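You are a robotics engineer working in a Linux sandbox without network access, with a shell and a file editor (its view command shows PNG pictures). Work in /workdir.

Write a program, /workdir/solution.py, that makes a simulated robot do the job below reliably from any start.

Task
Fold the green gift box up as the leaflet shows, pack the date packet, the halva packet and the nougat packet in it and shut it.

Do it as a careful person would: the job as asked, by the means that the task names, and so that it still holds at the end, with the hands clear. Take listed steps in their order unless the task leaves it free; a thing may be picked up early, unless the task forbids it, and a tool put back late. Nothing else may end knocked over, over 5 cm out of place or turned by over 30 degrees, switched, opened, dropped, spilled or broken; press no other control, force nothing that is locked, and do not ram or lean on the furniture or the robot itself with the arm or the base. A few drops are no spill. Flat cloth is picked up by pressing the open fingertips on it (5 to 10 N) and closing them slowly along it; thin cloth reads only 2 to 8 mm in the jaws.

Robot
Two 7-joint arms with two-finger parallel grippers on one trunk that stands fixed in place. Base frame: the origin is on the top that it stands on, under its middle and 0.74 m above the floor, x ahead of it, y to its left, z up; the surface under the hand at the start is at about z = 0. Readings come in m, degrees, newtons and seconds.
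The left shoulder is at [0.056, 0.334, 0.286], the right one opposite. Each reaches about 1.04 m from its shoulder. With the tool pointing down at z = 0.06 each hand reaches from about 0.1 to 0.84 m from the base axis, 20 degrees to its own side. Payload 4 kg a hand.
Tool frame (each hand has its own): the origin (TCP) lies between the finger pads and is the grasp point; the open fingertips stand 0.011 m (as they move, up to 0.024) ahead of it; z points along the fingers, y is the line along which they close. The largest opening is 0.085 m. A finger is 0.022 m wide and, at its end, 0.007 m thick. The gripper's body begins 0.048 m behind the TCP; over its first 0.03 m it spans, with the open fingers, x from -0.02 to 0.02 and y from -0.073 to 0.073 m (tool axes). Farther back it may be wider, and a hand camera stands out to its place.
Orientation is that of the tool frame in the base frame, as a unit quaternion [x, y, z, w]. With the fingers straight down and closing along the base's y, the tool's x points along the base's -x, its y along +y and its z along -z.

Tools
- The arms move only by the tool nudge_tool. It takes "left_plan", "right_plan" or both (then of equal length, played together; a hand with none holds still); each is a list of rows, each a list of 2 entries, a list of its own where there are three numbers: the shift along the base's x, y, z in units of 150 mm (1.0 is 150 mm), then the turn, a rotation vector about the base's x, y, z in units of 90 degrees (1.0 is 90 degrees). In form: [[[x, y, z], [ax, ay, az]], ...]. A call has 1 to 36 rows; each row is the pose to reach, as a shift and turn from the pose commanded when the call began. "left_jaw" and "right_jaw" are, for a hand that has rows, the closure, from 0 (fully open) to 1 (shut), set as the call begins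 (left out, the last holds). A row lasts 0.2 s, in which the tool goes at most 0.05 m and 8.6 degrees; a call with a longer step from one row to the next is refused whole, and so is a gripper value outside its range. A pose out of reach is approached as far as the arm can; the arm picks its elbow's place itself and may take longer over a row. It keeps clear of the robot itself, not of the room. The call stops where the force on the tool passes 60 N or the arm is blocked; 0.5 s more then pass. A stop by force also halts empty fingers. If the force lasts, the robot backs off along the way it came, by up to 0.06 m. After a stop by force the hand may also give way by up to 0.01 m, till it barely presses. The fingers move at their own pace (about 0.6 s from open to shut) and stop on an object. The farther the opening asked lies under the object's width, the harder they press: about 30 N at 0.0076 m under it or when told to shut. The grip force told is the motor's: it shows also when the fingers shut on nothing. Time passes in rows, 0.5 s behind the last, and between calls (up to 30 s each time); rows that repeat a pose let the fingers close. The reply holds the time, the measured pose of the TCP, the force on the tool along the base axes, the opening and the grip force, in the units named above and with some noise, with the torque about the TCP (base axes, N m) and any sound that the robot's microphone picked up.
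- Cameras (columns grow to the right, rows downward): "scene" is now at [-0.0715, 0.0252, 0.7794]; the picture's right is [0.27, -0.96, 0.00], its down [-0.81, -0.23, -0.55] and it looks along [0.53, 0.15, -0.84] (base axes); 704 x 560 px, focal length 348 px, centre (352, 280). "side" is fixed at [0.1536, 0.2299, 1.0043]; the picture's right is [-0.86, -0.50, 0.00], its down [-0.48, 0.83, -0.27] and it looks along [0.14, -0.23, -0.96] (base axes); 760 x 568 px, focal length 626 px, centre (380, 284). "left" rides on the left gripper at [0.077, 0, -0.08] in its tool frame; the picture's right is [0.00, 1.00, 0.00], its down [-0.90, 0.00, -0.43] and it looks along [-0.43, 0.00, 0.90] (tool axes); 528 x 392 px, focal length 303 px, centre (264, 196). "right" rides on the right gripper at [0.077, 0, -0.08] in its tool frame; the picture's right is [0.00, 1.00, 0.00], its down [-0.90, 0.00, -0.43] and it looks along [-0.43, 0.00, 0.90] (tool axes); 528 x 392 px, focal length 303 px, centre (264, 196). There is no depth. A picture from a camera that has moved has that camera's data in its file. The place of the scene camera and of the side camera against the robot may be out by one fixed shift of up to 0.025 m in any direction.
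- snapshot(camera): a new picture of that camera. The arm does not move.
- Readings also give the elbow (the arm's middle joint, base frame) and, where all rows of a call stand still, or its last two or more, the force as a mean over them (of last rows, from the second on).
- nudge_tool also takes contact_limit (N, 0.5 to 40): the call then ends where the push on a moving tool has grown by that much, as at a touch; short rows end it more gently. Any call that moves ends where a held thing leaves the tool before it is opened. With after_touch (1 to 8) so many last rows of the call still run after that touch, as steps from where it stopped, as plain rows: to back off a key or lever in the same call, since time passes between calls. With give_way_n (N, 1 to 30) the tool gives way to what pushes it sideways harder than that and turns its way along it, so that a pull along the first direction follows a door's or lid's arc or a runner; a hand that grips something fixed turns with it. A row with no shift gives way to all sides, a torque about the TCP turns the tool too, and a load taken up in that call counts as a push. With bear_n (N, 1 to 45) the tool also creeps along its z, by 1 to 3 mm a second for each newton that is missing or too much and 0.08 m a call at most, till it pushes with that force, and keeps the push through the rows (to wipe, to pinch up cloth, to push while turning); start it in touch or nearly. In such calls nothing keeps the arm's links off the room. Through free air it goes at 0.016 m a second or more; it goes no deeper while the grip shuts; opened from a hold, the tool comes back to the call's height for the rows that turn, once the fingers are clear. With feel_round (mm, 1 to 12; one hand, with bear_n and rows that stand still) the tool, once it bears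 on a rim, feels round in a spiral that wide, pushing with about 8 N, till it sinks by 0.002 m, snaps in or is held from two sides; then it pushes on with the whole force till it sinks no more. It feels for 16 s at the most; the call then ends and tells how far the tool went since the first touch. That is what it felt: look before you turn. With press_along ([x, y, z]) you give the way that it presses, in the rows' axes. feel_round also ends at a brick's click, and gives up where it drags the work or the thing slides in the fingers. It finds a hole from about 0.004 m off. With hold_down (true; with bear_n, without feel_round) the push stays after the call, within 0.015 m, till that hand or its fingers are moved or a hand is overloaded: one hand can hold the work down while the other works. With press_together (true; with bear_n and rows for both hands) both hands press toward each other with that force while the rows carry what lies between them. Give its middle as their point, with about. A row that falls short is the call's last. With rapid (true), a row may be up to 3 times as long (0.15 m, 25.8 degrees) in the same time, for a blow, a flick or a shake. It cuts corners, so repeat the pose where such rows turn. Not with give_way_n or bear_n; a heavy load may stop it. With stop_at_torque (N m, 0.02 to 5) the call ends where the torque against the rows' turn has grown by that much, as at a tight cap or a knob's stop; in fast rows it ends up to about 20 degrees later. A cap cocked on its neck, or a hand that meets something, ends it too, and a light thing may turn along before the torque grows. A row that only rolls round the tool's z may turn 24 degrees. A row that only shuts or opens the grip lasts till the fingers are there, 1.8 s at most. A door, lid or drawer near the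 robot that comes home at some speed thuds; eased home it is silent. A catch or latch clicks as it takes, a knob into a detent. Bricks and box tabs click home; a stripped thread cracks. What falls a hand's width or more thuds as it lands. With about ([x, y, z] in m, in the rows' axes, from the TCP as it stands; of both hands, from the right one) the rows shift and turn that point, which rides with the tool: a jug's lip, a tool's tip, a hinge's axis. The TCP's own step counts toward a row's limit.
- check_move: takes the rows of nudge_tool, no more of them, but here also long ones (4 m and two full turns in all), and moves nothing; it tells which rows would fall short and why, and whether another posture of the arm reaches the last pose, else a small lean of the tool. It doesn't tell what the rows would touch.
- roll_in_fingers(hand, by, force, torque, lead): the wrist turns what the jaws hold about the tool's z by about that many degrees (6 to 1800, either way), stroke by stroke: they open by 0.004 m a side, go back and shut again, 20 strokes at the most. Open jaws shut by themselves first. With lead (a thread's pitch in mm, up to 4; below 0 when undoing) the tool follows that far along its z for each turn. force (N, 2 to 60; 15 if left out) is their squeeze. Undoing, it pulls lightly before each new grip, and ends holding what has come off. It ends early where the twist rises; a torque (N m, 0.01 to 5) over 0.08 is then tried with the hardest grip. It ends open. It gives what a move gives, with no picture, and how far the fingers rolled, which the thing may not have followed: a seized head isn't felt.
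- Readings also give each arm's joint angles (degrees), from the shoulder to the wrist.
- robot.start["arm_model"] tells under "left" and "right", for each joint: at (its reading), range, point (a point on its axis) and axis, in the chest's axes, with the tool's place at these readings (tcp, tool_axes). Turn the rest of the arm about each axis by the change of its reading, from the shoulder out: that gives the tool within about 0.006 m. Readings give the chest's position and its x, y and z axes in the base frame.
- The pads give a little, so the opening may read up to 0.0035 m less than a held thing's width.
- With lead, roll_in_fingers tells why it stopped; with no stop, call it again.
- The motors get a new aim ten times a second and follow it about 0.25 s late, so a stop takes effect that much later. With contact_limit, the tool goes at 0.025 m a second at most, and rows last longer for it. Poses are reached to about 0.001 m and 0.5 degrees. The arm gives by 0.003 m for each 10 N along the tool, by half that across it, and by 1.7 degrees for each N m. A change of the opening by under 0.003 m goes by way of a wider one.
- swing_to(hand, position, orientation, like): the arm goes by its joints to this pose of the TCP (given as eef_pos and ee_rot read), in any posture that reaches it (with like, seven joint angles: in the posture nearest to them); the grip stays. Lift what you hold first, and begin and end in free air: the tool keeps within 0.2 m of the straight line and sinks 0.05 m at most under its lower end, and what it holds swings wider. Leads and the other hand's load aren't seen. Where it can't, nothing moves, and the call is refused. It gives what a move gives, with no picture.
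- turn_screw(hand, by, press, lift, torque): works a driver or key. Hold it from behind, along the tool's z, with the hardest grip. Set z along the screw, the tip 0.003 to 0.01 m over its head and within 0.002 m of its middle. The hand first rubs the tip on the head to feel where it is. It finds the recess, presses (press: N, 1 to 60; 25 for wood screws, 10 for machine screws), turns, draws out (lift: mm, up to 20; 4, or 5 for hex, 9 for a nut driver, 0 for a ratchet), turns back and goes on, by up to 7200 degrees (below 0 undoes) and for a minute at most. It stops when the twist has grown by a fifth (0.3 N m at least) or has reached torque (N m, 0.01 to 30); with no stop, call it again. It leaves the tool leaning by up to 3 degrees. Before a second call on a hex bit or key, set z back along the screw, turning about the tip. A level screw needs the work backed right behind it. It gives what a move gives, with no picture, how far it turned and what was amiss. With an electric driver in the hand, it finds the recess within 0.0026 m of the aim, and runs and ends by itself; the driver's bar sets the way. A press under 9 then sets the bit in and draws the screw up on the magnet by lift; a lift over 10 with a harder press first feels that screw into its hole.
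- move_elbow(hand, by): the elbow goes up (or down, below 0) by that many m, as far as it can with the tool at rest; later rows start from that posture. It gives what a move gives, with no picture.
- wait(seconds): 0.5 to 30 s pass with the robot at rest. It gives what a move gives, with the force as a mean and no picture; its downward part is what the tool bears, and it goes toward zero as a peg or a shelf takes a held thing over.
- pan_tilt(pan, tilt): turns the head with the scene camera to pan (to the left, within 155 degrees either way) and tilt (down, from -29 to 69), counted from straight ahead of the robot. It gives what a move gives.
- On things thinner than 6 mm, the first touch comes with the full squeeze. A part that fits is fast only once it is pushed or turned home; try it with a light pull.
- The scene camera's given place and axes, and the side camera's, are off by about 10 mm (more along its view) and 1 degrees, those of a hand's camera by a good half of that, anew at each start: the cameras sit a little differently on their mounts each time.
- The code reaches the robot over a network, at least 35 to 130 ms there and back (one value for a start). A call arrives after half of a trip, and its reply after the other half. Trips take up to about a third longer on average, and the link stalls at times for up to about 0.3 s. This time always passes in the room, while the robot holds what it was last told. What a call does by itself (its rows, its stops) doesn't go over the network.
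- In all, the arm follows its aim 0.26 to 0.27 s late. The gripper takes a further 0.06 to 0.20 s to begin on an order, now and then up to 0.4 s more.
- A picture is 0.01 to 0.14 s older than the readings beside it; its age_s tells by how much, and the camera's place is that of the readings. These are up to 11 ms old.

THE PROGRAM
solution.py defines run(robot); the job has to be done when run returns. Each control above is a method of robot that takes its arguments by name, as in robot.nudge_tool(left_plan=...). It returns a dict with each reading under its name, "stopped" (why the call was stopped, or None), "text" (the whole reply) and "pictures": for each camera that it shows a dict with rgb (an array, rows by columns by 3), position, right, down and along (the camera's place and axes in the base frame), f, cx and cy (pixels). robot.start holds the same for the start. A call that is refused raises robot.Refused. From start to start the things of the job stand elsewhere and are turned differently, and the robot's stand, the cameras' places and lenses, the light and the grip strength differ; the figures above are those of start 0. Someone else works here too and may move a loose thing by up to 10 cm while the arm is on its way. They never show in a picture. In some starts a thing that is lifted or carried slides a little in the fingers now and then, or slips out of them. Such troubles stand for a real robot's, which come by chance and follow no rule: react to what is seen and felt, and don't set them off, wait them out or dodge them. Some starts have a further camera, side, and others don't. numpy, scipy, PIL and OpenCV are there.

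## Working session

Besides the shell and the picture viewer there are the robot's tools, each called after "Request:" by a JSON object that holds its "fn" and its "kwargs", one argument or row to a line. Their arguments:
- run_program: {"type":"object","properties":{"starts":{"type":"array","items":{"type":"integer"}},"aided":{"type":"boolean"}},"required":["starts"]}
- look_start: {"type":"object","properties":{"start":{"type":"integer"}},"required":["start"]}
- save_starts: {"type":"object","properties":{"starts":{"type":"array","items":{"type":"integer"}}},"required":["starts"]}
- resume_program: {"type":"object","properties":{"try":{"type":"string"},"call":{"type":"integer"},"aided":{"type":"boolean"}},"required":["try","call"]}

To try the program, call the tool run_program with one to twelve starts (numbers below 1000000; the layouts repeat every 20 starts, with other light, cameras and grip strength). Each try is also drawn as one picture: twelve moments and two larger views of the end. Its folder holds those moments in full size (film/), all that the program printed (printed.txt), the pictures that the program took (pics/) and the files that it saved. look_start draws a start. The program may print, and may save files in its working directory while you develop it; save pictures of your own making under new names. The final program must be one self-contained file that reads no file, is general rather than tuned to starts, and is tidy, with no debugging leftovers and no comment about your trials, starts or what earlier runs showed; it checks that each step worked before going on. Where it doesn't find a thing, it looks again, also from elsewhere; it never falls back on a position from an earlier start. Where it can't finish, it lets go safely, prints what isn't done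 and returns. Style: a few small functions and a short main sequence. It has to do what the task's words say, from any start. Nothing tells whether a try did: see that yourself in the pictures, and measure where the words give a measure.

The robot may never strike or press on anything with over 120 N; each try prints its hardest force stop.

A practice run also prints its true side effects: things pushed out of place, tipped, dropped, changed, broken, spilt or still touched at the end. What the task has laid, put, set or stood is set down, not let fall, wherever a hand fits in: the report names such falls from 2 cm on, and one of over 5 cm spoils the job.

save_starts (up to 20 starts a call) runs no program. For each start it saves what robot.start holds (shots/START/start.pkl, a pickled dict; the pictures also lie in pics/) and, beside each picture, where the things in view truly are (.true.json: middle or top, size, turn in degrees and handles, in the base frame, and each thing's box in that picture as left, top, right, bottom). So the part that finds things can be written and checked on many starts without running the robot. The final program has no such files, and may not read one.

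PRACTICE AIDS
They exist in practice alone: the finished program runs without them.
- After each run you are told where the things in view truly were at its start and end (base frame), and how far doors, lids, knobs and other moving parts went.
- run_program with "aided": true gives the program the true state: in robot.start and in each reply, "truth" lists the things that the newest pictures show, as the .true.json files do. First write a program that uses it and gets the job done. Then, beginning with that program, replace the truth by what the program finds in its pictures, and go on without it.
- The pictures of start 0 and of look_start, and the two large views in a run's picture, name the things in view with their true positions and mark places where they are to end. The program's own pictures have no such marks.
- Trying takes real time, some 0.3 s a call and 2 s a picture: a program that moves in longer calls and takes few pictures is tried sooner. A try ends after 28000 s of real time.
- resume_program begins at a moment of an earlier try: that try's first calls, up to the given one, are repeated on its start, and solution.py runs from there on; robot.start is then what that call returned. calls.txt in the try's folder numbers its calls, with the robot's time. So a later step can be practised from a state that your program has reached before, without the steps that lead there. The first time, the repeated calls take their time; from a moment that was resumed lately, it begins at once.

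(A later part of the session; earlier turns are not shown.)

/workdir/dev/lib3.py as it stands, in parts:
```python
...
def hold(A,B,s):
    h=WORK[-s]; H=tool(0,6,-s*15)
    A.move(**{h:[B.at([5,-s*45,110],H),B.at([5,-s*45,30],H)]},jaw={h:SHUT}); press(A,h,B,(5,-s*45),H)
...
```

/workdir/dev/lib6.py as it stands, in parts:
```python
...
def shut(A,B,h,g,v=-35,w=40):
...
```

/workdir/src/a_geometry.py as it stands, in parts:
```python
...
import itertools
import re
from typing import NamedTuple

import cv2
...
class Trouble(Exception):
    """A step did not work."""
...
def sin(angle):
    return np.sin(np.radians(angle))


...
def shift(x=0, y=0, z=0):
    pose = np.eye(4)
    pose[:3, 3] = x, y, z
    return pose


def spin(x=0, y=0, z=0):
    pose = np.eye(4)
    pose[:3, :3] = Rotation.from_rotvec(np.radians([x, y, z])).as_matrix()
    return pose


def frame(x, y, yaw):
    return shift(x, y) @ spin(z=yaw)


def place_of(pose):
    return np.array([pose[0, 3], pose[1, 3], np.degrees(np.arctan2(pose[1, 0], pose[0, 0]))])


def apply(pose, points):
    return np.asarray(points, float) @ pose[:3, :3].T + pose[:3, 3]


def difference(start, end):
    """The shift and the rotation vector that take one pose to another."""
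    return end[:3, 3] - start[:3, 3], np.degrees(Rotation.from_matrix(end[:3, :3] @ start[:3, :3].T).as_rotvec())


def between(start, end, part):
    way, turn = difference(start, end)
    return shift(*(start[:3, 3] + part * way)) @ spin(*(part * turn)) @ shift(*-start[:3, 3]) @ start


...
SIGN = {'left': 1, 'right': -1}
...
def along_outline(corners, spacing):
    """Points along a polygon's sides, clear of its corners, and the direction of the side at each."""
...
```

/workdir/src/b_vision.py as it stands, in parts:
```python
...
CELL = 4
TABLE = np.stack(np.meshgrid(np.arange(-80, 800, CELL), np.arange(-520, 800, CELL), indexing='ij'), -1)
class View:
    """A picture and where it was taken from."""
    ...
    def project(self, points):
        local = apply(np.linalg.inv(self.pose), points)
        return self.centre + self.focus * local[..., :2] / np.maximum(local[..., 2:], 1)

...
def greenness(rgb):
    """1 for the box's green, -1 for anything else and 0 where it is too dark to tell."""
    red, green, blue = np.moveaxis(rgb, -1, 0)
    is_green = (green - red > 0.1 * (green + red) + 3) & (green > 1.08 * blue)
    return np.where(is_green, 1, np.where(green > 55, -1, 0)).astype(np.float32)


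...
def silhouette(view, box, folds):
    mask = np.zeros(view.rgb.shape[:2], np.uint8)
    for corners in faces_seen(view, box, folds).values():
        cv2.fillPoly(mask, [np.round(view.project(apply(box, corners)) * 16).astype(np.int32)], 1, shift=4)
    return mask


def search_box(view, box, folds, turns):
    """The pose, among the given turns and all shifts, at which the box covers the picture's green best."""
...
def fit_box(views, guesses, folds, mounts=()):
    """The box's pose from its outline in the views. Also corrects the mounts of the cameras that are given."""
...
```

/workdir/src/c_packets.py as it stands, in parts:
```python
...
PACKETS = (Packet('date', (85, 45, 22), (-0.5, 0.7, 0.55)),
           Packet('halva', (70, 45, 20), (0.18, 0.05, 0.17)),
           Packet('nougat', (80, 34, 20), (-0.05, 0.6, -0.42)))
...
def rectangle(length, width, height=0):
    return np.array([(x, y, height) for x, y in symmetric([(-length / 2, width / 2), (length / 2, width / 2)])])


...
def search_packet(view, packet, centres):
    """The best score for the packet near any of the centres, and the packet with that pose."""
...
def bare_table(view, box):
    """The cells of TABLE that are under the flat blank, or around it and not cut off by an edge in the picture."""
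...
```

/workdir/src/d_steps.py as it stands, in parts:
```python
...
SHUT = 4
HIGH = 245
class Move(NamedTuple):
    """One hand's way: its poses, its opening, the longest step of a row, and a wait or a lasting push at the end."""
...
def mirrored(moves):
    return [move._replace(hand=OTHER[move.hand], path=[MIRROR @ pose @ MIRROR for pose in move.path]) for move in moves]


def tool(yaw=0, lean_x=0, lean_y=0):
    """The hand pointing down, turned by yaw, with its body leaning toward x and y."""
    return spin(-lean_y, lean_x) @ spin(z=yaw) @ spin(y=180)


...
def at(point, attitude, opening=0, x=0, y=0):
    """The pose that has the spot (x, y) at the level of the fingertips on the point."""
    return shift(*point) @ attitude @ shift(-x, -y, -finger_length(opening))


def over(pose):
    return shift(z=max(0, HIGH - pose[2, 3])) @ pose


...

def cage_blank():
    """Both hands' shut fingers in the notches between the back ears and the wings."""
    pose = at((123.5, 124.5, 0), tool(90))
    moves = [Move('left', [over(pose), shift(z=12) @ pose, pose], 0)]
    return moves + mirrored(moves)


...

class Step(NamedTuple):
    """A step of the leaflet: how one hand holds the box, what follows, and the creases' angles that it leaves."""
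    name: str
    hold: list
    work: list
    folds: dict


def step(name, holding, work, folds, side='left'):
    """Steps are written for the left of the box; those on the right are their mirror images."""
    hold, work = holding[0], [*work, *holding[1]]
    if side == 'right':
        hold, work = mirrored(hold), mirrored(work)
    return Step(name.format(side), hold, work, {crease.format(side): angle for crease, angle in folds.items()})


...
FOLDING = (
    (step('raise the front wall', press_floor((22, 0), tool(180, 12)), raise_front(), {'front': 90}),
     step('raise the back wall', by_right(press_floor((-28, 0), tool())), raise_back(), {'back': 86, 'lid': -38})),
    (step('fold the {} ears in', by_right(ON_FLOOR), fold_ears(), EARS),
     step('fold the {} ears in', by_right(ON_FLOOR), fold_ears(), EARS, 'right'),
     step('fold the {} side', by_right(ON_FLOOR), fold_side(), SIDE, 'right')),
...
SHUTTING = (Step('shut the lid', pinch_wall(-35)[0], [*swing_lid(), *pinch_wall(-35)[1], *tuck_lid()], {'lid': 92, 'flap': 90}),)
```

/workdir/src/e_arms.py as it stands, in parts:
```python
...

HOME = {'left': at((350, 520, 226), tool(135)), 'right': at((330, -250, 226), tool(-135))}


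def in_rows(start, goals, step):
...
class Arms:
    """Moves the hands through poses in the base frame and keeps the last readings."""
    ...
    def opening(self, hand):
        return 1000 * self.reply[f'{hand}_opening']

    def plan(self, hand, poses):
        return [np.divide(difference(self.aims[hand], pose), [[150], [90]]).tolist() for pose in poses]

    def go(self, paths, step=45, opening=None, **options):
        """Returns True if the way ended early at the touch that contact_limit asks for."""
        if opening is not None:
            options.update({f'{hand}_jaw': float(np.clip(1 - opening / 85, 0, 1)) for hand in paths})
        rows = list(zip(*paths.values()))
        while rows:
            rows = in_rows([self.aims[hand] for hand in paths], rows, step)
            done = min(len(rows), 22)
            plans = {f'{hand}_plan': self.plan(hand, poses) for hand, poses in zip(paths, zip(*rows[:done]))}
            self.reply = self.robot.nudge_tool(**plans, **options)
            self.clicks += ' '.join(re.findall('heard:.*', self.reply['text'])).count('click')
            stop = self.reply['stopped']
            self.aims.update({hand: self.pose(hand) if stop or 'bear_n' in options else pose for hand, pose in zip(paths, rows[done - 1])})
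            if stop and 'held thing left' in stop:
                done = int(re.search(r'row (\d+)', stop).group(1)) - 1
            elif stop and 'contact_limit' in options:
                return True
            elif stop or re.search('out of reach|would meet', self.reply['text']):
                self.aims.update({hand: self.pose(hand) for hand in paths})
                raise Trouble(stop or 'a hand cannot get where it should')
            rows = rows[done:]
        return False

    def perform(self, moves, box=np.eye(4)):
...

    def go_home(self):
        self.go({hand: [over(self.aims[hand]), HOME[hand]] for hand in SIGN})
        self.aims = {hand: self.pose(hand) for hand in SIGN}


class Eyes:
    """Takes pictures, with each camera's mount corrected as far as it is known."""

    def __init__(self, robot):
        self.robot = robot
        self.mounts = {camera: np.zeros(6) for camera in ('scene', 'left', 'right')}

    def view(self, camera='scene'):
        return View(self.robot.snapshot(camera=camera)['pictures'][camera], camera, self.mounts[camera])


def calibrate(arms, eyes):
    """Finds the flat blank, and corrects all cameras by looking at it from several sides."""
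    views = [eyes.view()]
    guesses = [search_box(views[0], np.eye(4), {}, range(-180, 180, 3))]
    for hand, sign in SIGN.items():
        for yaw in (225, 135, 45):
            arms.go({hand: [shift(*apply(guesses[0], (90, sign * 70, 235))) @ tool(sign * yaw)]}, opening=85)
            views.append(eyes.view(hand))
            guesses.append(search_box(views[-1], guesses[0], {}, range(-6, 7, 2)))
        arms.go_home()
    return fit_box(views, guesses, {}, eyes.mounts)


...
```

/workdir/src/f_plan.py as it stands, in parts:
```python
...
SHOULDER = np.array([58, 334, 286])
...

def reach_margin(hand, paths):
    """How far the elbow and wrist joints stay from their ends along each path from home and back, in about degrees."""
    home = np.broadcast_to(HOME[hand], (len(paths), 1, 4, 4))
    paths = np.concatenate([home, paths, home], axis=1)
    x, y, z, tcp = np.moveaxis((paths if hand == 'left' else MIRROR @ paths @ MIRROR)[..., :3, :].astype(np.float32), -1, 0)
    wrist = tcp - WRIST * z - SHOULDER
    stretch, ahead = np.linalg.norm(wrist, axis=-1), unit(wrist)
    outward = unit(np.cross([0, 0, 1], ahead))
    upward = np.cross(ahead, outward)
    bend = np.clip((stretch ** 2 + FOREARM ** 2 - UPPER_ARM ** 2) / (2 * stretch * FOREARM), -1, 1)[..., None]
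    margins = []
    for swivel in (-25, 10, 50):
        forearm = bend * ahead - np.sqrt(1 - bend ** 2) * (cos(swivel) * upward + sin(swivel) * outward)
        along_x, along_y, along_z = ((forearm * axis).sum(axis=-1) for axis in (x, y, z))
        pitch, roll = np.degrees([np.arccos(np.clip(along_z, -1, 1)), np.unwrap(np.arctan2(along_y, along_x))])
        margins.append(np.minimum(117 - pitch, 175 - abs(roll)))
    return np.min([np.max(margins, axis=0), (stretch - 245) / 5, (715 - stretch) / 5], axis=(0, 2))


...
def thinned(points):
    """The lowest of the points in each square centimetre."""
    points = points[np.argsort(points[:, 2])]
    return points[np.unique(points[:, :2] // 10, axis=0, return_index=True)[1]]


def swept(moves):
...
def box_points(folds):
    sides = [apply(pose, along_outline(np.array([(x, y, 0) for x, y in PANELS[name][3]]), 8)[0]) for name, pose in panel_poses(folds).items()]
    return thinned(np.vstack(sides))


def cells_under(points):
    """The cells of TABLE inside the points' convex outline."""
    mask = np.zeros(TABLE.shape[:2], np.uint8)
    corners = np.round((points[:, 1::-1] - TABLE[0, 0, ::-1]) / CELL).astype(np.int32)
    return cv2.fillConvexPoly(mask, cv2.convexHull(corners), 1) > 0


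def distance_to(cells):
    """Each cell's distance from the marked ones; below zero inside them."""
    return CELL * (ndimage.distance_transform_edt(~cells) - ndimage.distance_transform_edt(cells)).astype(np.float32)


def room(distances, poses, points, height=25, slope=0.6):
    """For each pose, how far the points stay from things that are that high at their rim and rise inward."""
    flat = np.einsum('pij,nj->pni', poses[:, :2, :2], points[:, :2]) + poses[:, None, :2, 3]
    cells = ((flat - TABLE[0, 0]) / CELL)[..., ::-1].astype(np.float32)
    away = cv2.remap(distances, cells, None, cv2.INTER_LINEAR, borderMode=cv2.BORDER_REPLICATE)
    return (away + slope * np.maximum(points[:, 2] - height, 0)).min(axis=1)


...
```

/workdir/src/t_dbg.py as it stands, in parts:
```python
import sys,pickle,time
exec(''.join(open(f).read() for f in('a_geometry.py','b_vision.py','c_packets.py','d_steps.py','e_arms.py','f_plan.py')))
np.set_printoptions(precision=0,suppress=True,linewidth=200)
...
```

View /workdir/v/m.png

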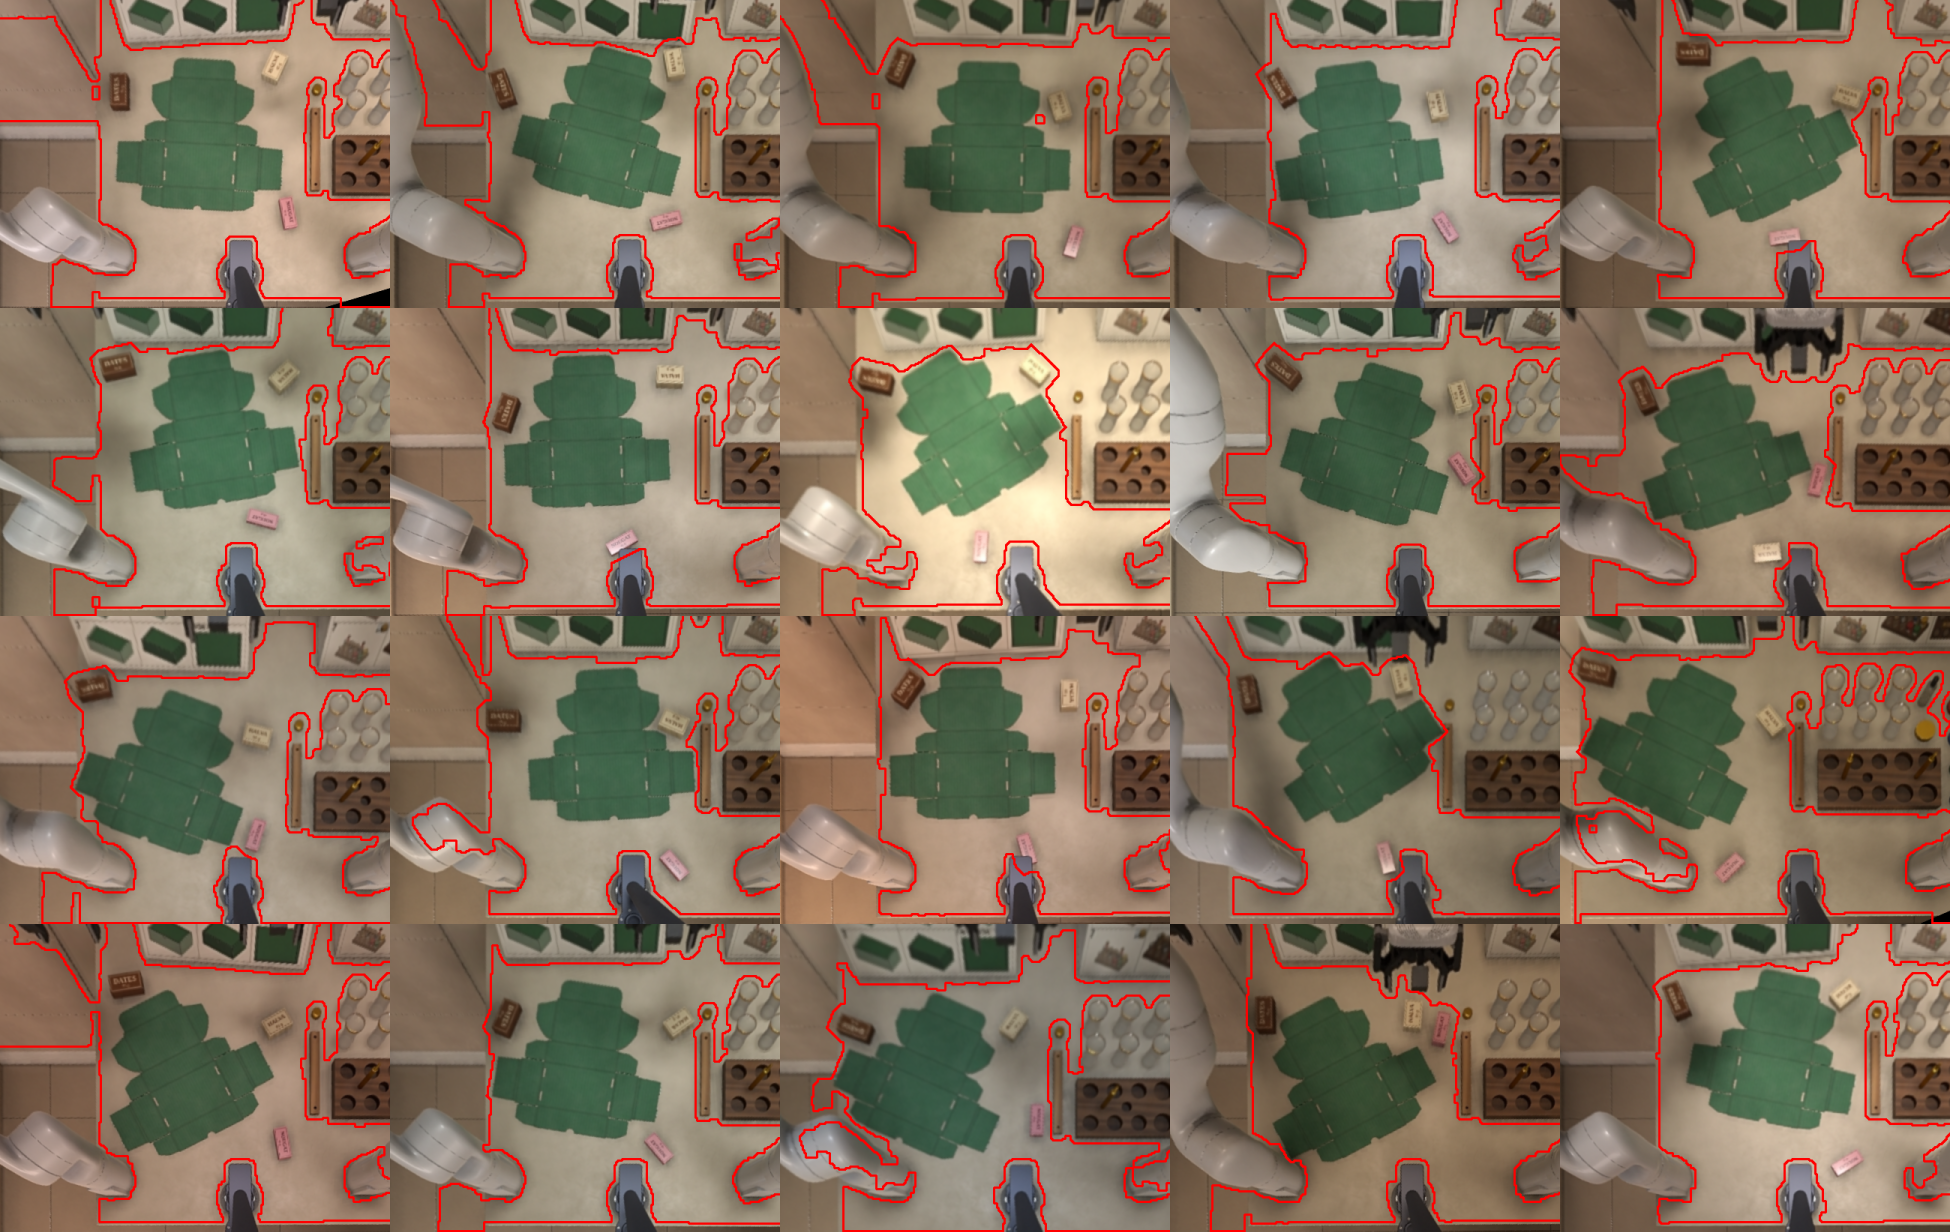

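```bash
cd /workdir/src; python3 - <<'EOF'
s=open('f_plan.py').read()
i=s.index('def room(')
s=s[:i]+'''def room(distances, poses, points, height=25):
    """For each pose, how far the points stay from things that are that high at their rim and rise inward."""
    flat = np.einsum('pij,nj->pni', poses[:, :2, :2], points[:, :2]) + poses[:, None, :2, 3]
    cells = ((flat - TABLE[0, 0]) / CELL)[..., ::-1].astype(np.float32)
    away = cv2.remap(distances, cells, None, cv2.INTER_LINEAR, borderMode=cv2.BORDER_REPLICATE)
    return (away + 0.6 * np.maximum(points[:, 2] - height, 0)).min(axis=1)


def shortfall(margin, wanted):
    return 4 * np.maximum(0, 1 - margin / wanted) ** 2


MAST = cells_under(rectangle(95, 56) + (20, 0, 0))


def risk(moves, poses, low, tall, via=()):
    """How near the moves come to low things, tall things and the arms' limits, if made in each of the frames."""
    points = swept(moves)
    total = shortfall(room(low, poses, points), 10) + shortfall(room(tall, poses, points, np.inf), 15)
    for hand in {move.hand for move in moves}:
        paths = poses[:, None] @ np.array([pose for move in moves if move.hand == hand for pose in move.path[::-2][::-1]])
        total += shortfall(reach_margin(hand, paths, via), 8)
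    return total


def footprint(packet):
    return cells_under(apply(packet.pose, rectangle(*packet.size)))


def frames(xs, ys, yaws):
    return np.array([frame(*place) for place in itertools.product(xs, ys, yaws)])


BOX_PLACES = frames(range(240, 441, 15), range(-40, 401, 20), range(-36, 37, 9))
PACKET_PLACES = frames(range(90, 611, 20), range(-320, 561, 20), range(-180, 180, 30))


def choose_place(box, folds, stage, things, packets):
    """The pose to bring the box to for the stage's steps, and the points that box and hands pass on the way and there."""
    poses = np.concatenate([[box], BOX_PLACES])
    halfway = np.array([between(box, pose, 0.5) for pose in poses])
    travel = np.linalg.norm([(place_of(pose) - place_of(box)) * (1, 1, 3) for pose in poses], axis=1)
    low, tall = distance_to(things), distance_to(MAST)
    routines = [step.hold + step.work for step in stage]
    outline, hands = box_points(folds), swept(sum(routines, []))
    moving = 1 + travel / 250 + risk(towing(folds), poses, low, tall)
    moving += shortfall(np.minimum(room(low, halfway, outline), room(low, poses, outline)), 8)
    cost = sum(risk(moves, poses, low, tall) for moves in routines) + (travel > 0) * moving
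    for packet in packets:
        away = distance_to(footprint(packet))
        nearest = np.min([room(away, halfway, outline), room(away, poses, outline), room(away, poses, hands)], axis=0)
        cost += np.minimum(shortfall(nearest, 12), 2)
    best = cost.argmin()
    choose_place.cost = cost[best]
    return poses[best], np.vstack([apply(halfway[best], outline), apply(poses[best], outline), apply(poses[best], hands)])


def plan_stages(box, folds, stages, things, packets):
    """The box's pose for the first stage, the points passed in all of them, and the packets that lie in the way."""
    places, passed, blocking = [box], [], []
    for stage in stages:
        free = [packet for packet in packets if packet.name not in blocking]
        place, points = choose_place(places[-1], folds, stage, things, free)
        blocking += [packet.name for packet in free if room(distance_to(footprint(packet)), np.eye(4)[None], points)[0] < 5]
        places, passed = places + [place], passed + [points]
        folds = {**folds, **{crease: angle for step in stage for crease, angle in step.folds.items()}}
    return places[1:], thinned(np.vstack(passed)), blocking


def grasp(hand, packet, lean=0, offset=0):
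    """The way down around a packet, in its frame."""
    pose = at((offset, 0, 4 + 11 * abs(sin(lean))), tool(0, lean), packet.size[1])
    return Move(hand, [over(pose), shift(z=120) @ pose, shift(z=35) @ pose, pose], packet.size[1] + 22)


def choose_grasp(packet, low, tall, goal=None):
    """The least risky grasp with its risk, and the packet with the end that the grasp refers to. For a goal, it is upright."""
    choices = []
    for hand, end, lean, offset in itertools.product(SIGN, (0, 180), (0, -15, 15, -28, 28), (0, -15, 15)):
        if goal is None or lean == offset == 0:
            move, pose = grasp(hand, packet, lean, offset), packet.pose @ spin(z=end)
            cost = risk([move], pose[None], low, tall)[0] + abs(lean) / 60 + abs(offset) / 60 - SIGN[hand] * pose[1, 3] / 2000
            if goal is not None:
                cost += shortfall(reach_margin(hand, (goal @ move.path)[None], pose @ move.path), 8)[0]
            choices.append((cost, move, packet._replace(pose=pose)))
    return min(choices, key=lambda choice: choice[0])


def choose_spot(packet, move, table, passed, low, tall):
    """Where to set a packet down with that grasp: on the table, clear of the passed points and easy to grasp again."""
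    outline = along_outline(rectangle(*packet.size[:2]), 10)[0]
    poses = PACKET_PLACES[room(distance_to(~table), PACKET_PLACES, outline) > 0]
    needed = distance_to(np.any([ndimage.binary_dilation(cells_at(passed[passed[:, 2] < height]), iterations=reach)
                                 for height, reach in ((45, 3), (65, 1))], axis=0))
    cost = shortfall(room(needed, poses, outline), 20) + shortfall(room(low, poses, outline), 15)
    cost += risk([move], poses, low, tall, packet.pose @ move.path) + risk([grasp(move.hand, packet)], poses, low, tall)
    cost += np.linalg.norm(poses[:, :2, 3] - packet.pose[:2, 3], axis=1) / 500
    choose_spot.cost = cost.min()
    return poses[cost.argmin()]
'''
s=s.replace('''def reach_margin(hand, paths):
    """How far the elbow and wrist joints stay from their ends along each path from home and back, in about degrees."""
    home = np.broadcast_to(HOME[hand], (len(paths), 1, 4, 4))
    paths = np.concatenate([home, paths, home], axis=1)''','''def reach_margin(hand, paths, via=()):
    """How far the elbow and wrist joints stay from their ends along each path from home and back, in about degrees."""
    start = np.broadcast_to([HOME[hand], *via], (len(paths), 1 + len(via), 4, 4))
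    paths = np.concatenate([start, paths, start[:, :1]], axis=1)''')
s=s.replace('''def distance_to(cells):''','''def cells_at(points):
    mask = np.zeros(TABLE.shape[:2], bool)
    mask[tuple(np.clip((points[:, :2] - TABLE[0, 0]) // CELL, 0, np.subtract(mask.shape, 1)).astype(int).T)] = True
    return mask


def distance_to(cells):''')
open('f_plan.py','w').write(s)
s=open('d_steps.py').read()
i=s.index('def cage_blank'); j=s.index('class Step')
s=s[:i]+'''def towing(folds):
    """How the box is held to move it: by its front wall or, while flat, in the notches between ears and wings."""
    if folds:
        pose = at((-59, -30, 32), tool(-90))
        return [Move('right', [over(pose), pose], 26), Move('right', [pose] * 4, 0)]
    pose = at((123.5, 124.5, 0), tool(90))
    moves = [Move('left', [over(pose), shift(z=12) @ pose, pose], 0)]
    return moves + mirrored(moves)


'''+s[j:]
open('d_steps.py','w').write(s)
EOF
cat > t_plan.py <<'EOF'
import sys,pickle,time
exec(''.join(open(f).read() for f in('a_geometry.py','b_vision.py','c_packets.py','d_steps.py','e_arms.py','f_plan.py')))
np.set_printoptions(precision=0,suppress=True,linewidth=200)
D=pickle.load(open('/tmp/D.pkl','rb')); ims=[]
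def maps(n):
    d=D[n]; v=View(d['pic'],'scene',d['mount']); bare=bare_table(v,d['box']); P=[p._replace(pose=d['packets'][p.name]) for p in PACKETS]
    for p in P:
        top=apply(p.pose,rectangle(*p.size)); e=v.pose[:3,3]; bare|=ndimage.binary_dilation(cells_under(np.vstack([top,e+(top-e)*e[2]/(e[2]-p.size[2])])),iterations=4)
    table=cells_under(np.vstack([apply(d['box'],box_points({})),*[apply(p.pose,rectangle(*p.size)) for p in P],[(0,334,0),(0,-334,0)]]))
    return ndimage.binary_opening(~bare,np.ones((4,4))),table,P,d['box']
if __name__=='__main__':
  for n in map(int,sys.argv[1:]):
    things,table,P,box=maps(n); t=time.time(); out='%2d %s'%(n,place_of(box))
    costs=[]; cp=choose_place
    def choose_place(*a):
        r=cp(*a); costs.append(choose_place.cost); return r
    places,passed,blocking=plan_stages(box,{},FOLDING+(SHUTTING,),things,P); choose_place=cp
    for a,b,c in zip([box]+places,places,costs): out+=' | %s %.1f'%(place_of(b).astype(int) if not np.allclose(a,b) else '=',c)
    im=np.dstack([~things*150+table*50]*3).astype(np.uint8); im[cells_at(passed[passed[:,2]<65])]=(0,160,0)
    for k,p in enumerate(P):
        im[footprint(p)]=(0,0,255)
        if p.name in blocking:
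            low=distance_to(np.any([things]+[footprint(q) for q in P if q is not p],axis=0)); tall=distance_to(MAST)
            c,m,p=choose_grasp(p,low,tall); spot=choose_spot(p,m,table,passed,low,tall); P[k]=p._replace(pose=spot); im[footprint(P[k])]=(255,0,0)
            out+='\n      aside %s %s %.1f -> %s %.1f'%(p.name,m.hand,c,place_of(spot),choose_spot.cost)
    folds={c:a for st in FOLDING for s in st for c,a in s.folds.items()}; pts=apply(places[-1],box_points(folds)); tall=distance_to(MAST|cells_under(pts)); out+='\n      pack'
    for p in P:
        low=distance_to(np.any([things]+[footprint(q) for q in P if q is not p],axis=0))
        c,m,_=choose_grasp(p,low,tall,places[-1]); out+=' %s %s %.1f'%(p.name,m.hand,c)
        if c>1: c,m,_=choose_grasp(p,low,tall); out+=' (any %s %.1f)'%(m.hand,c)
    print(out,'%.0fs'%(time.time()-t),flush=True); cv2.imwrite('/tmp/pl%d.png'%n,im[::-1,::-1])
EOF
(python3 t_plan.py 0 1 2 3 4 5 6 7 8 9 > /tmp/p1.txt 2>&1 &  python3 t_plan.py 10 11 12 13 14 15 16 17 18 19 > /tmp/p2.txt 2>&1; wait); cat /tmp/p1.txt /tmp/p2.txt
```

```text
 0 [296. 107.  -3.] | [285 100   0] 1.1 | [345 100   0] 2.1 | [390  60   0] 1.3 | = 0.0 | [375  40  -9] 1.2 | = 0.0
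      pack date left -0.2 halva right -0.0 nougat left 0.1 19s
 1 [323.  88. -15.] | [285 100   0] 1.2 | [360  80  -9] 1.9 | = 0.0 | = 0.0 | = 0.2 | = 0.0
      pack date left -0.2 halva right -0.1 nougat left 0.0 20s
 2 [288.  86.  -1.] | = 0.2 | [330 120  -9] 2.7 | [330 100 -18] 1.1 | = 0.0 | = 0.0 | = 0.0
      pack date left -0.2 halva right 6.9 (any right 0.7) nougat left 0.1 21s
 3 [285. 133.   8.] | [270 120   9] 1.1 | [375 100   9] 4.0 | [390  80   0] 1.2 | = 0.0 | [360  60  -9] 1.2 | = 0.0
      aside halva right -0.0 -> [ 90. 200. -90.] 1.2
      pack date left 7.5 (any left 6.7) halva right 0.1 nougat left 0.0 18s
 4 [302.  65.  26.] | [285 120   0] 1.4 | [345 120  -9] 1.5 | [360 100  -9] 1.1 | = 0.4 | [345  80  -9] 1.1 | = 0.0
      pack date left -0.1 halva right 0.1 nougat left 31.4 (any right 3.4) 22s
 5 [334.  67.   9.] | [300 120   9] 1.3 | [345 100   0] 1.3 | [360 100  -9] 1.1 | = 0.0 | [345  80  -9] 1.1 | = 0.0
      pack date left -0.2 halva right -0.1 nougat right -0.0 20s
 6 [326. 113.   2.] | [285 120   0] 1.2 | [345 100   0] 3.3 | [360 100  -9] 1.1 | = 0.0 | [345  80  -9] 1.1 | = 0.0
      aside date left -0.2 -> [150. -80. -60.] 1.0
      pack date left 0.0 halva right -0.1 nougat left 40.0 (any left 7.2) 20s
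 7 [347. 102.  32.] | [270 180   0] 1.6 | [345 160  -9] 1.3 | [360 140  -9] 1.1 | [345 140  -9] 1.1 | [315 160 -27] 1.3 | = 0.0
      pack date left -0.2 halva right -0.0 nougat right 0.6 20s
 8 [302. 120. -17.] | [285 140  -9] 1.1 | [360 120  -9] 3.3 | [360 100  -9] 1.1 | = 0.0 | [330 100  -9] 1.1 | = 0.0
      aside nougat right 0.3 -> [150. -60. -90.] 0.8
      pack date left -0.1 halva right -0.0 nougat right -0.0 17s
 9 [291. 194.  18.] | [255 180   9] 3.2 | [360 200   9] 2.8 | [390 180   0] 1.2 | [375 180   9] 1.1 | [315  40   9] 1.6 | = 0.0
      aside nougat right 2.9 -> [170. -60. -90.] 0.2
      pack date left 6.3 (any left 0.0) halva right 0.3 nougat right -0.0 19s
10 [250. 214. -20.] | [255 160  18] 1.7 | [345 140   0] 3.4 | [360 140  -9] 1.1 | [360 140   0] 1.1 | [330 100  -9] 1.2 | = 0.0
      aside halva right -0.0 -> [230. -80. -30.] 6.2
      pack date left -0.2 halva right 0.2 nougat right -0.0 17s
11 [312.  48.   3.] | [270  80   0] 1.2 | [330 120  -9] 5.2 | [330 100 -18] 1.1 | = 0.0 | = 0.0 | = 0.0
      aside date left -0.2 -> [ 150. -160.  -90.] 1.2
      pack date left 0.1 halva right -0.1 nougat left 0.1 18s
12 [315. 125.   1.] | [285 120   0] 1.1 | [345 100   0] 1.3 | [360 100  -9] 1.1 | = 0.0 | [360 100 -18] 1.1 | = 0.0
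      pack date left 2.0 (any left -0.1) halva right -0.1 nougat right 15.6 (any right 1.7) 20s
13 [352. 124.  33.] | [285 220   0] 1.7 | [345 200   0] 1.9 | [345 200  -9] 1.1 | = 0.0 | [315 160 -18] 2.1 | = 0.4
      pack date left -0.2 halva left 0.7 nougat right 15.6 (any left 1.4) 20s
14 [325. 358. -26.] | [315 240 -27] 7.3 | [345 300  -9] 1.3 | [345 300   0] 1.1 | [330 280   0] 1.1 | [330 140  -9] 3.8 | = 0.2
      aside halva left 0.2 -> [170. -20.  60.] 0.6
      pack date left -0.3 halva right -0.0 nougat right 0.1 19s
15 [278. 127.  27.] | [285 120   9] 1.2 | [345 140  -9] 1.4 | [360 100  -9] 1.2 | = 0.0 | [345  80  -9] 1.1 | = 0.0
      pack date left -0.1 halva left 0.0 nougat left 0.1 22s
16 [297. 141.  -9.] | = 0.3 | [345 120  -9] 3.4 | [345 100 -18] 1.1 | = 0.1 | [360 100 -18] 1.1 | = 0.0
      aside date left -0.2 -> [ 190. -140. -180.] 1.1
      pack date left 0.1 halva right -0.1 nougat left 1.4 (any right 0.2) 20s
17 [266. 274. -24.] | [255 200 -27] 3.4 | [345 220  -9] 3.4 | = 0.6 | = 0.5 | [315 160 -27] 1.3 | = 0.0
      aside date left -0.2 -> [ 110. -100.   60.] 1.3
      aside halva left -0.0 -> [  90. -200.  -60.] 0.9
      pack date left 0.1 halva left 0.1 nougat right 1.8 (any right 1.6) 17s
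18 [262. 147.  28.] | [270 140  18] 1.1 | [405 200 -27] 6.4 | [420 160 -18] 1.2 | [405 160   0] 1.2 | [330 100  -9] 1.4 | = 0.0
      aside date left -0.2 -> [190. -80. -30.] 1.1
      pack date right -0.0 halva right 19.6 (any right 19.6) nougat right 7.9 (any right 6.7) 20s
19 [325.  76. -11.] | [285 100   0] 1.2 | [345 100   0] 1.3 | [360 100  -9] 1.1 | = 0.0 | [345  80  -9] 1.1 | = 0.0
      pack date left 0.4 halva right -0.1 nougat left 0.1 19s
```

```bash
cd /workdir/src; python3 - <<'EOF'
s=open('e_arms.py').read()
s=s.replace('''tool(-135))}
''','''tool(-135))}
POSTURE = {'left': [-40, 10, -10, 110, 0, 60, 77], 'right': [10, 5, -10, 118, 0, 55, 28]}
''',1)
i=s.index('    def go_home'); j=s.index('class Eyes')
s=s[:i]+'''    def go_home(self, turning=True):
        """Lifts the hands, takes them out of the picture and gives the arms their usual posture."""
        ends = {hand: HOME[hand] if turning else shift(*difference(aim, HOME[hand])[0]) @ aim for hand, aim in self.aims.items()}
        self.go({hand: [over(self.aims[hand]), ends[hand]] for hand in SIGN})
        for hand, pose in HOME.items():
            self.reply = self.robot.swing_to(hand=hand, position=(pose[:3, 3] / 1000).tolist(), like=POSTURE[hand],
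                                             orientation=Rotation.from_matrix(pose[:3, :3]).as_quat().tolist())
        self.aims = {hand: self.pose(hand) for hand in SIGN}

    def let_go(self, hands):
        """Opens the hands a little and lifts them, one after the other."""
        for hand in hands:
            self.aims[hand] = pose = self.pose(hand)
            self.go({hand: [pose] * 3 + [over(pose)]}, 20, self.opening(hand) + 15)


'''+s[j:]
i=s.index('def calibrate')
s=s[:i]+'''def look_around(arms, eyes, hand, point):
    """Pictures of the table around a point, from three sides."""
    views = []
    for yaw in (225, 135, 45):
        arms.go({hand: [at((*point[:2], HIGH), tool(SIGN[hand] * yaw))]}, opening=85)
        views.append(eyes.view(hand))
    arms.go_home()
    return views


def locate(view, box, folds):
    return fit_box([view], [search_box(view, box, folds, range(-30, 31, 2))], folds)


def apart(first, second):
    """How far two poses are apart, with a degree counted as a millimetre."""
    return np.linalg.norm(difference(first, second))


def calibrate(arms, eyes):
    """Finds the flat blank, and corrects all cameras by looking at it from several sides."""
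    for _ in range(3):
        views = [eyes.view()]
        guess = search_box(views[0], np.eye(4), {}, range(-180, 180, 3))
        for hand, sign in SIGN.items():
            views += look_around(arms, eyes, hand, apply(guess, (90, sign * 70, 0)))
        if apart(locate(views[0], guess, {}), locate(eyes.view(), guess, {})) < 2:
            return fit_box(views, [search_box(view, guess, {}, range(-6, 7, 2)) for view in views], {}, eyes.mounts)
    raise Trouble('the blank does not lie still')
'''
open('e_arms.py','w').write(s)

s=open('f_plan.py').read()
s=s.replace("rectangle(95, 56) + (20, 0, 0)","rectangle(92, 46) + (20, 0, 0)").replace("np.inf), 15)","np.inf), 12)").replace("shortfall(nearest, 12), 2)","shortfall(nearest, 12), 1.2)")
s=s.replace('''    poses = np.concatenate([[box], BOX_PLACES])
    halfway = np.array([between(box, pose, 0.5) for pose in poses])
    travel = np.linalg.norm([(place_of(pose) - place_of(box)) * (1, 1, 3) for pose in poses], axis=1)
''','''    places = np.array([place_of(box), *BOX_PLACES])
    poses, halfway = frames(places), frames((places + places[0]) / 2)
    travel = np.linalg.norm((places - places[0]) * (1, 1, 3), axis=1)
''')
s=s.replace('''def frames(xs, ys, yaws):
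    return np.array([frame(*place) for place in itertools.product(xs, ys, yaws)])


BOX_PLACES = frames(range(240, 441, 15), range(-40, 401, 20), range(-36, 37, 9))
PACKET_PLACES = frames(range(90, 611, 20), range(-320, 561, 20), range(-180, 180, 30))
''','''def frames(places):
    poses = np.tile(np.eye(4), (len(places), 1, 1))
    poses[:, :3, :3] = Rotation.from_rotvec(np.radians(places) * (0, 0, 1)).as_matrix()
    poses[:, :2, 3] = places[:, :2]
    return poses


BOX_PLACES = list(itertools.product(range(240, 421, 15), range(20, 341, 20), range(-36, 28, 9)))
PACKET_PLACES = frames(np.array(list(itertools.product(range(90, 611, 20), range(-320, 561, 20), range(-180, 180, 30)))))
''')
i=s.index('def choose_grasp')
s=s[:i]+'''def grasp_choices(packet, low, tall, goal=None):
    """Grasps by rising risk, each with the packet turned end for end as the grasp has it. For a goal they are upright."""
    choices = []
    for hand, end, lean, offset in itertools.product(SIGN, (0, 180), (0, -18, 18, -36, 36), (0, -20, 20)):
        if goal is None or lean == offset == 0:
            move, pose = grasp(hand, packet, lean, offset), packet.pose @ spin(z=end)
            cost = risk([move], pose[None], low, tall)[0] + (abs(lean) + abs(offset)) / 60 - SIGN[hand] * (pose[1, 3] - 100) / 2000
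            if goal is not None:
                cost += shortfall(reach_margin(hand, (goal @ move.path)[None], pose @ move.path), 8)[0]
            choices.append((cost, move, packet._replace(pose=pose)))
    return sorted(choices, key=lambda choice: choice[0])


def choose_spot(packet, move, table, passed, low, tall):
    """Where to set a packet down with that grasp: on the table, clear of the passed points and easy to grasp again."""
    outline = along_outline(rectangle(*packet.size[:2]), 10)[0]
    poses = PACKET_PLACES[room(distance_to(~table), PACKET_PLACES, outline) > 0]
    needed = distance_to(np.any([ndimage.binary_dilation(cells_at(passed[passed[:, 2] < height]), iterations=reach)
                                 for height, reach in ((30, 4), (45, 2))], axis=0))
    cost = shortfall(room(needed, poses, outline), 15) + shortfall(room(low, poses, outline), 15)
    cost += risk([move], poses, low, tall, packet.pose @ move.path) + risk([grasp(move.hand, packet)], poses, low, tall)
    cost += np.linalg.norm(poses[:, :2, 3] - packet.pose[:2, 3], axis=1) / 500
    choose_spot.cost = cost.min()
    return poses[cost.argmin()]
'''
open('f_plan.py','w').write(s)
EOF
cat > g_job.py <<'EOF'


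# ---------------------------------------------------------------- the job

SLOTS = {'date': 1, 'halva': -1, 'nougat': 0}
LOOKOUTS = ((250, 300), (250, -50), (480, 300), (480, -50))


def folded(stages):
    return {crease: angle for stage in stages for step in stage for crease, angle in step.folds.items()}


def green_share(view, mask):
    return np.mean(greenness(view.rgb)[mask] > 0) if mask.any() else 0


class Job:
    """What is known of the box, the loose packets and the table, and the work on them."""

    def __init__(self, robot):
        self.arms, self.eyes = Arms(robot), Eyes(robot)
        self.folds, self.packets, self.set_aside = {}, {packet.name: packet for packet in PACKETS}, {}
        self.box = self.view = self.centres = self.things = self.table = self.other_green = None

    def survey(self):
        self.arms.go_home(turning=False)
        self.box = calibrate(self.arms, self.eyes)
        view = self.eyes.view()
        bare, eye = bare_table(view, self.box), view.pose[:3, 3]
        self.centres = TABLE[::2, ::2][distance_to(bare)[::2, ::2] < 50]
        self.other_green = ndimage.binary_dilation(greenness(view.rgb) > 0, iterations=2)
        self.other_green &= ~ndimage.binary_dilation(silhouette(view, self.box, {}), iterations=5)
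        self.look()
        tops = [apply(packet.pose, rectangle(*packet.size)) for packet in self.packets.values()]
        for top in tops:
            bare |= distance_to(cells_under(np.vstack([top, eye + (top - eye) * eye[2] / (eye[2] - top[:, 2:])]))) < 18
        self.things = ndimage.binary_opening(~bare, np.ones((4, 4)))
        self.table = cells_under(np.vstack([*tops, apply(self.box, box_points({})), SHOULDER * (0, 1, 0), SHOULDER * (0, -1, 0)]))

    def look(self):
        """With the hands at home, finds the box and the loose packets anew."""
        self.view = self.eyes.view()
        self.box = locate(self.view, self.box, self.folds)
        hidden = cv2.dilate(silhouette(self.view, self.box, self.folds), np.ones((5, 5)))
        for name, packet in self.packets.items():
            score, seen = search_packet(self.view, packet, self.centres)
            if score > 0.6 or packet.pose is not None and np.linalg.norm(seen.pose[:2, 3] - packet.pose[:2, 3]) < 8:
                self.packets[name] = seen
            elif packet.pose is None or not cv2.remap(hidden, self.view.project(packet.pose[None, None, :3, 3]).astype(np.float32), None, 0):
                self.packets[name] = self.search(packet, seen if packet.pose is None else packet)

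    def search(self, packet, guess):
        """Looks for a packet with the hands' cameras."""
        for x, y in (np.clip(guess.pose[:2, 3], (250, -150), (480, 400)), *LOOKOUTS):
            views = look_around(self.arms, self.eyes, 'left' if y > 100 else 'right', (x, y))
            score, seen = max((search_packet(view, packet, self.centres) for view in views), key=lambda found: found[0])
            if score > 0.6:
                return seen
        raise Trouble(f'the {packet.name} packet is nowhere to be seen')

    def obstacles(self, name, *boxes):
        """The distances from the low and from the tall things that a hand has to mind when it handles that packet."""
        low = [footprint(packet) for packet in self.packets.values() if packet.name != name]
        upright = [points[points[:, 2] > 30] for points in (apply(box, box_points(folds)) for box, folds in boxes)]
        tall = [cells_under(points) for points in upright if len(points)]
        return distance_to(np.any([self.things, *low], axis=0)), distance_to(np.any([MAST, *tall], axis=0))

    def prepare(self, stages):
        """Sets aside the packets that would be in the way or hard to grasp, and moves the box to suit the first stage."""
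        for _ in range(8):
            self.look()
            places, passed, blocking = plan_stages(self.box, self.folds, stages, self.things, list(self.packets.values()))
            finished = places[-1], folded(FOLDING)
            awkward = [name for name, packet in self.packets.items()
                       if np.linalg.norm(packet.pose[:2, 3] - self.set_aside.get(name, np.inf)) > 15
                       and (name in blocking or grasp_choices(packet, *self.obstacles(name, finished), places[-1])[0][0] > 1)]
            try:
                if awkward:
                    self.move_packet(awkward[0], passed, finished)
                elif apart(places[0], self.box) > 1:
                    self.move_box(places[0])
                else:
                    return
            except Trouble as trouble:
                self.recover(trouble, SIGN)
        raise Trouble('the box cannot be got ready')

    def recover(self, trouble, hands):
        print(f'{trouble}; trying again')
        self.arms.let_go(hands)
        self.arms.go_home()

    def move_box(self, goal):
        moves = towing(self.folds)
        self.arms.perform(moves, self.box)
        way = [between(self.box, goal, part) for part in np.linspace(0, 1, 7)]
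        self.arms.go({move.hand: [box @ move.path[-1] for box in way] for move in moves}, 10)
        self.arms.perform([move._replace(path=move.path[-1:] * 3 + move.path[::-1]) for move in moves if len(move.path) < 4], goal)
        self.arms.go_home()
        self.box = goal

    def pick_up(self, name, goal=None):
        """Looks at a packet from close by and grips it. Returns the grasp and the packet."""
        choices = grasp_choices(self.packets[name], *self.obstacles(name, (self.box, self.folds)), goal)
        for _, move, packet in choices:
            if self.arms.can_go(move.hand, packet.pose @ move.path):
                break
        else:
            raise Trouble(f'no hand gets at the {name} packet')
        hand, (_, hover, near, down) = move.hand, move.path
        self.arms.perform([move._replace(path=move.path[:2])], packet.pose)
        close_by = packet.pose[:2, 3] + np.array(list(itertools.product(range(-24, 25, 4), repeat=2)))
        score, seen = search_packet(self.eyes.view(hand), packet, close_by)
        pose = min((seen.pose @ spin(z=end) for end in (0, 180)), key=lambda pose: apart(pose, packet.pose))
        if score < 0.5 or apart(pose, packet.pose) > 20:
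            raise Trouble(f'the {name} packet is not where it was')
        self.arms.go({hand: [pose @ hover, pose @ near]})
        if self.arms.go({hand: [pose @ down]}, 10, contact_limit=6):
            raise Trouble(f'the fingers met something above the {name} packet')
        self.arms.go({hand: [pose @ down] * 4}, opening=packet.size[1] - 9)
        self.check_grip(hand, packet)
        return move, packet._replace(pose=pose)

    def check_grip(self, hand, packet):
        if not -6 < self.arms.opening(hand) - packet.size[1] < 6:
            raise Trouble(f'the {packet.name} packet is not in the fingers')

    def put_down(self, move, packet, goal):
        """Carries the packet round the lid to the goal, and opens the fingers once it stands there."""
        hand, down = move.hand, move.path[-1]
        start, end = (np.linalg.inv(self.box) @ pose for pose in (packet.pose, goal))
        corner = shift(min(start[0, 3], end[0, 3], 0), max(start, end, key=lambda pose: pose[0, 3])[1, 3])
        corner[:3, :3] = between(start, end, 0.5)[:3, :3]
        is_low = not self.folds or abs(corner[1, 3]) > 190 or max(start[0, 3], end[0, 3]) < 10
        lift = shift(z=80 if is_low else HIGH)
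        for pose in (packet.pose, self.box @ corner, goal) if self.folds else (packet.pose, goal):
            self.arms.go({hand: [lift @ pose @ down]}, 25)
            self.check_grip(hand, packet)
        self.arms.go({hand: [shift(z=75) @ goal @ down]})
        self.arms.go({hand: [shift(z=-4) @ goal @ down]}, 10, contact_limit=3)
        self.check_grip(hand, packet)
        there = self.arms.aims[hand]
        self.arms.go({hand: [there] * 3}, opening=packet.size[1] + 7)
        self.arms.go({hand: [shift(z=80) @ there]}, 15)

    def move_packet(self, name, passed, finished):
        move, packet = self.pick_up(name)
        spot = choose_spot(packet, move, self.table, passed, *self.obstacles(name, (self.box, self.folds), finished))
        self.put_down(move, packet, spot)
        self.packets[name], self.set_aside[name] = packet._replace(pose=spot), spot[:2, 3]
        self.arms.go_home()

    def pack(self, name):
        """Sets a packet on the box's floor and slides it to its side, where the open fingers would not fit."""
        side = SLOTS[name]
        for _ in range(5):
            self.prepare([SHUTTING])
            try:
                goal = self.box @ shift(5, 26 * side, 3)
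                move, packet = self.pick_up(name, goal)
                self.put_down(move, packet, goal)
                if side:
                    self.arms.perform(slide_packet(move.hand, side), self.box)
                self.arms.go_home()
                del self.packets[name]
                return
            except Trouble as trouble:
                self.recover(trouble, SIGN)
        raise Trouble(f'the {name} packet cannot be packed')

    def fold(self, step, later):
        """Does a step, and again while the picture shows card where the step should have taken it away."""
        after = {**self.folds, **step.folds}
        for _ in range(3):
            self.prepare(later)
            try:
                self.arms.perform(step.hold, self.box)
                if apart(locate(self.eyes.view(), self.box, self.folds), self.box) > 6:
                    raise Trouble('the box has moved')
                self.arms.perform(step.work, self.box)
                self.arms.go_home()
            except Trouble as trouble:
                self.recover(trouble, (step.work[0].hand, step.hold[0].hand))
            view = self.eyes.view()
            self.box = locate(view, self.box, after)
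            freed = ndimage.binary_erosion(silhouette(view, self.box, self.folds) > silhouette(view, self.box, after))
            self.share = green_share(view, freed & ~self.other_green), (freed & ~self.other_green).sum()
            if self.share[0] < 0.4:
                self.folds = after
                return
        raise Trouble('the card does not stay folded')
EOF
cat > h_main.py <<'EOF'


def run(robot):
    job, stages = Job(robot), FOLDING + (SHUTTING,)
    work = [('look at the table', job.survey)]
    for number, stage in enumerate(stages):
        if stage is SHUTTING:
            work += [(f'pack the {name} packet', partial(job.pack, name)) for name in SLOTS]
        work += [(step.name, partial(job.fold, step, (stage[k:], *stages[number + 1:]))) for k, step in enumerate(stage)]
    try:
        while work:
            work[0][1]()
            report(job, work.pop(0)[0])
        print('The box is folded, packed and shut.')
    except (Trouble, robot.Refused) as trouble:
        print(f'Stopped: {trouble}. Not done: {", ".join(name for name, _ in work)}.')
        job.arms.let_go(SIGN)
EOF
python3 - <<'EOF'
s=open('a_geometry.py').read()
s=s.replace("import re\n","import re\nfrom functools import partial\n")
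open('a_geometry.py','w').write(s)
s=open('d_steps.py').read()
s=s.replace('''class Step(''','''def slide_packet(hand, side):
    """The shut fingers slide the packet that was just set down toward that side."""
    way = ((-10, 85), (-10, 8), (20.5, 8), (14, 8), (10, 85))
    poses = [at((5, side * y, z), tool()) for y, z in way]
    return [Move(hand, poses[:1] * 4, SHUT), Move(hand, poses[1:2], step=15), Move(hand, poses[2:4], step=4), Move(hand, poses[4:])]


class Step(''')
open('d_steps.py','w').write(s)
s=open('e_arms.py').read()
s=s.replace('''    def go(self''','''    def can_go(self, hand, poses):
        text = self.robot.check_move(**{f'{hand}_plan': self.plan(hand, poses)})['text']
        print(text[:300])
        return not re.search('out of reach|would meet|fall short', text)

    def go(self''')
open('e_arms.py','w').write(s)
EOF
grep -rh "check_move" -A3 /workdir/runs/*/*/printed.txt 2>/dev/null | head -20; ls /workdir; grep -rhoE "(Rows?|All|Every)[^.]*(reach|short|meet)[^.]*\." /workdir/*/*/*/printed.txt /workdir/*/*/printed.txt 2>/dev/null | sed 's/[0-9.]\+/N/g' | sort | uniq -c | sort -rn | head
```

```text
__pycache__
dev
pics
runs
shots
solution.py
src
start0
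v
```

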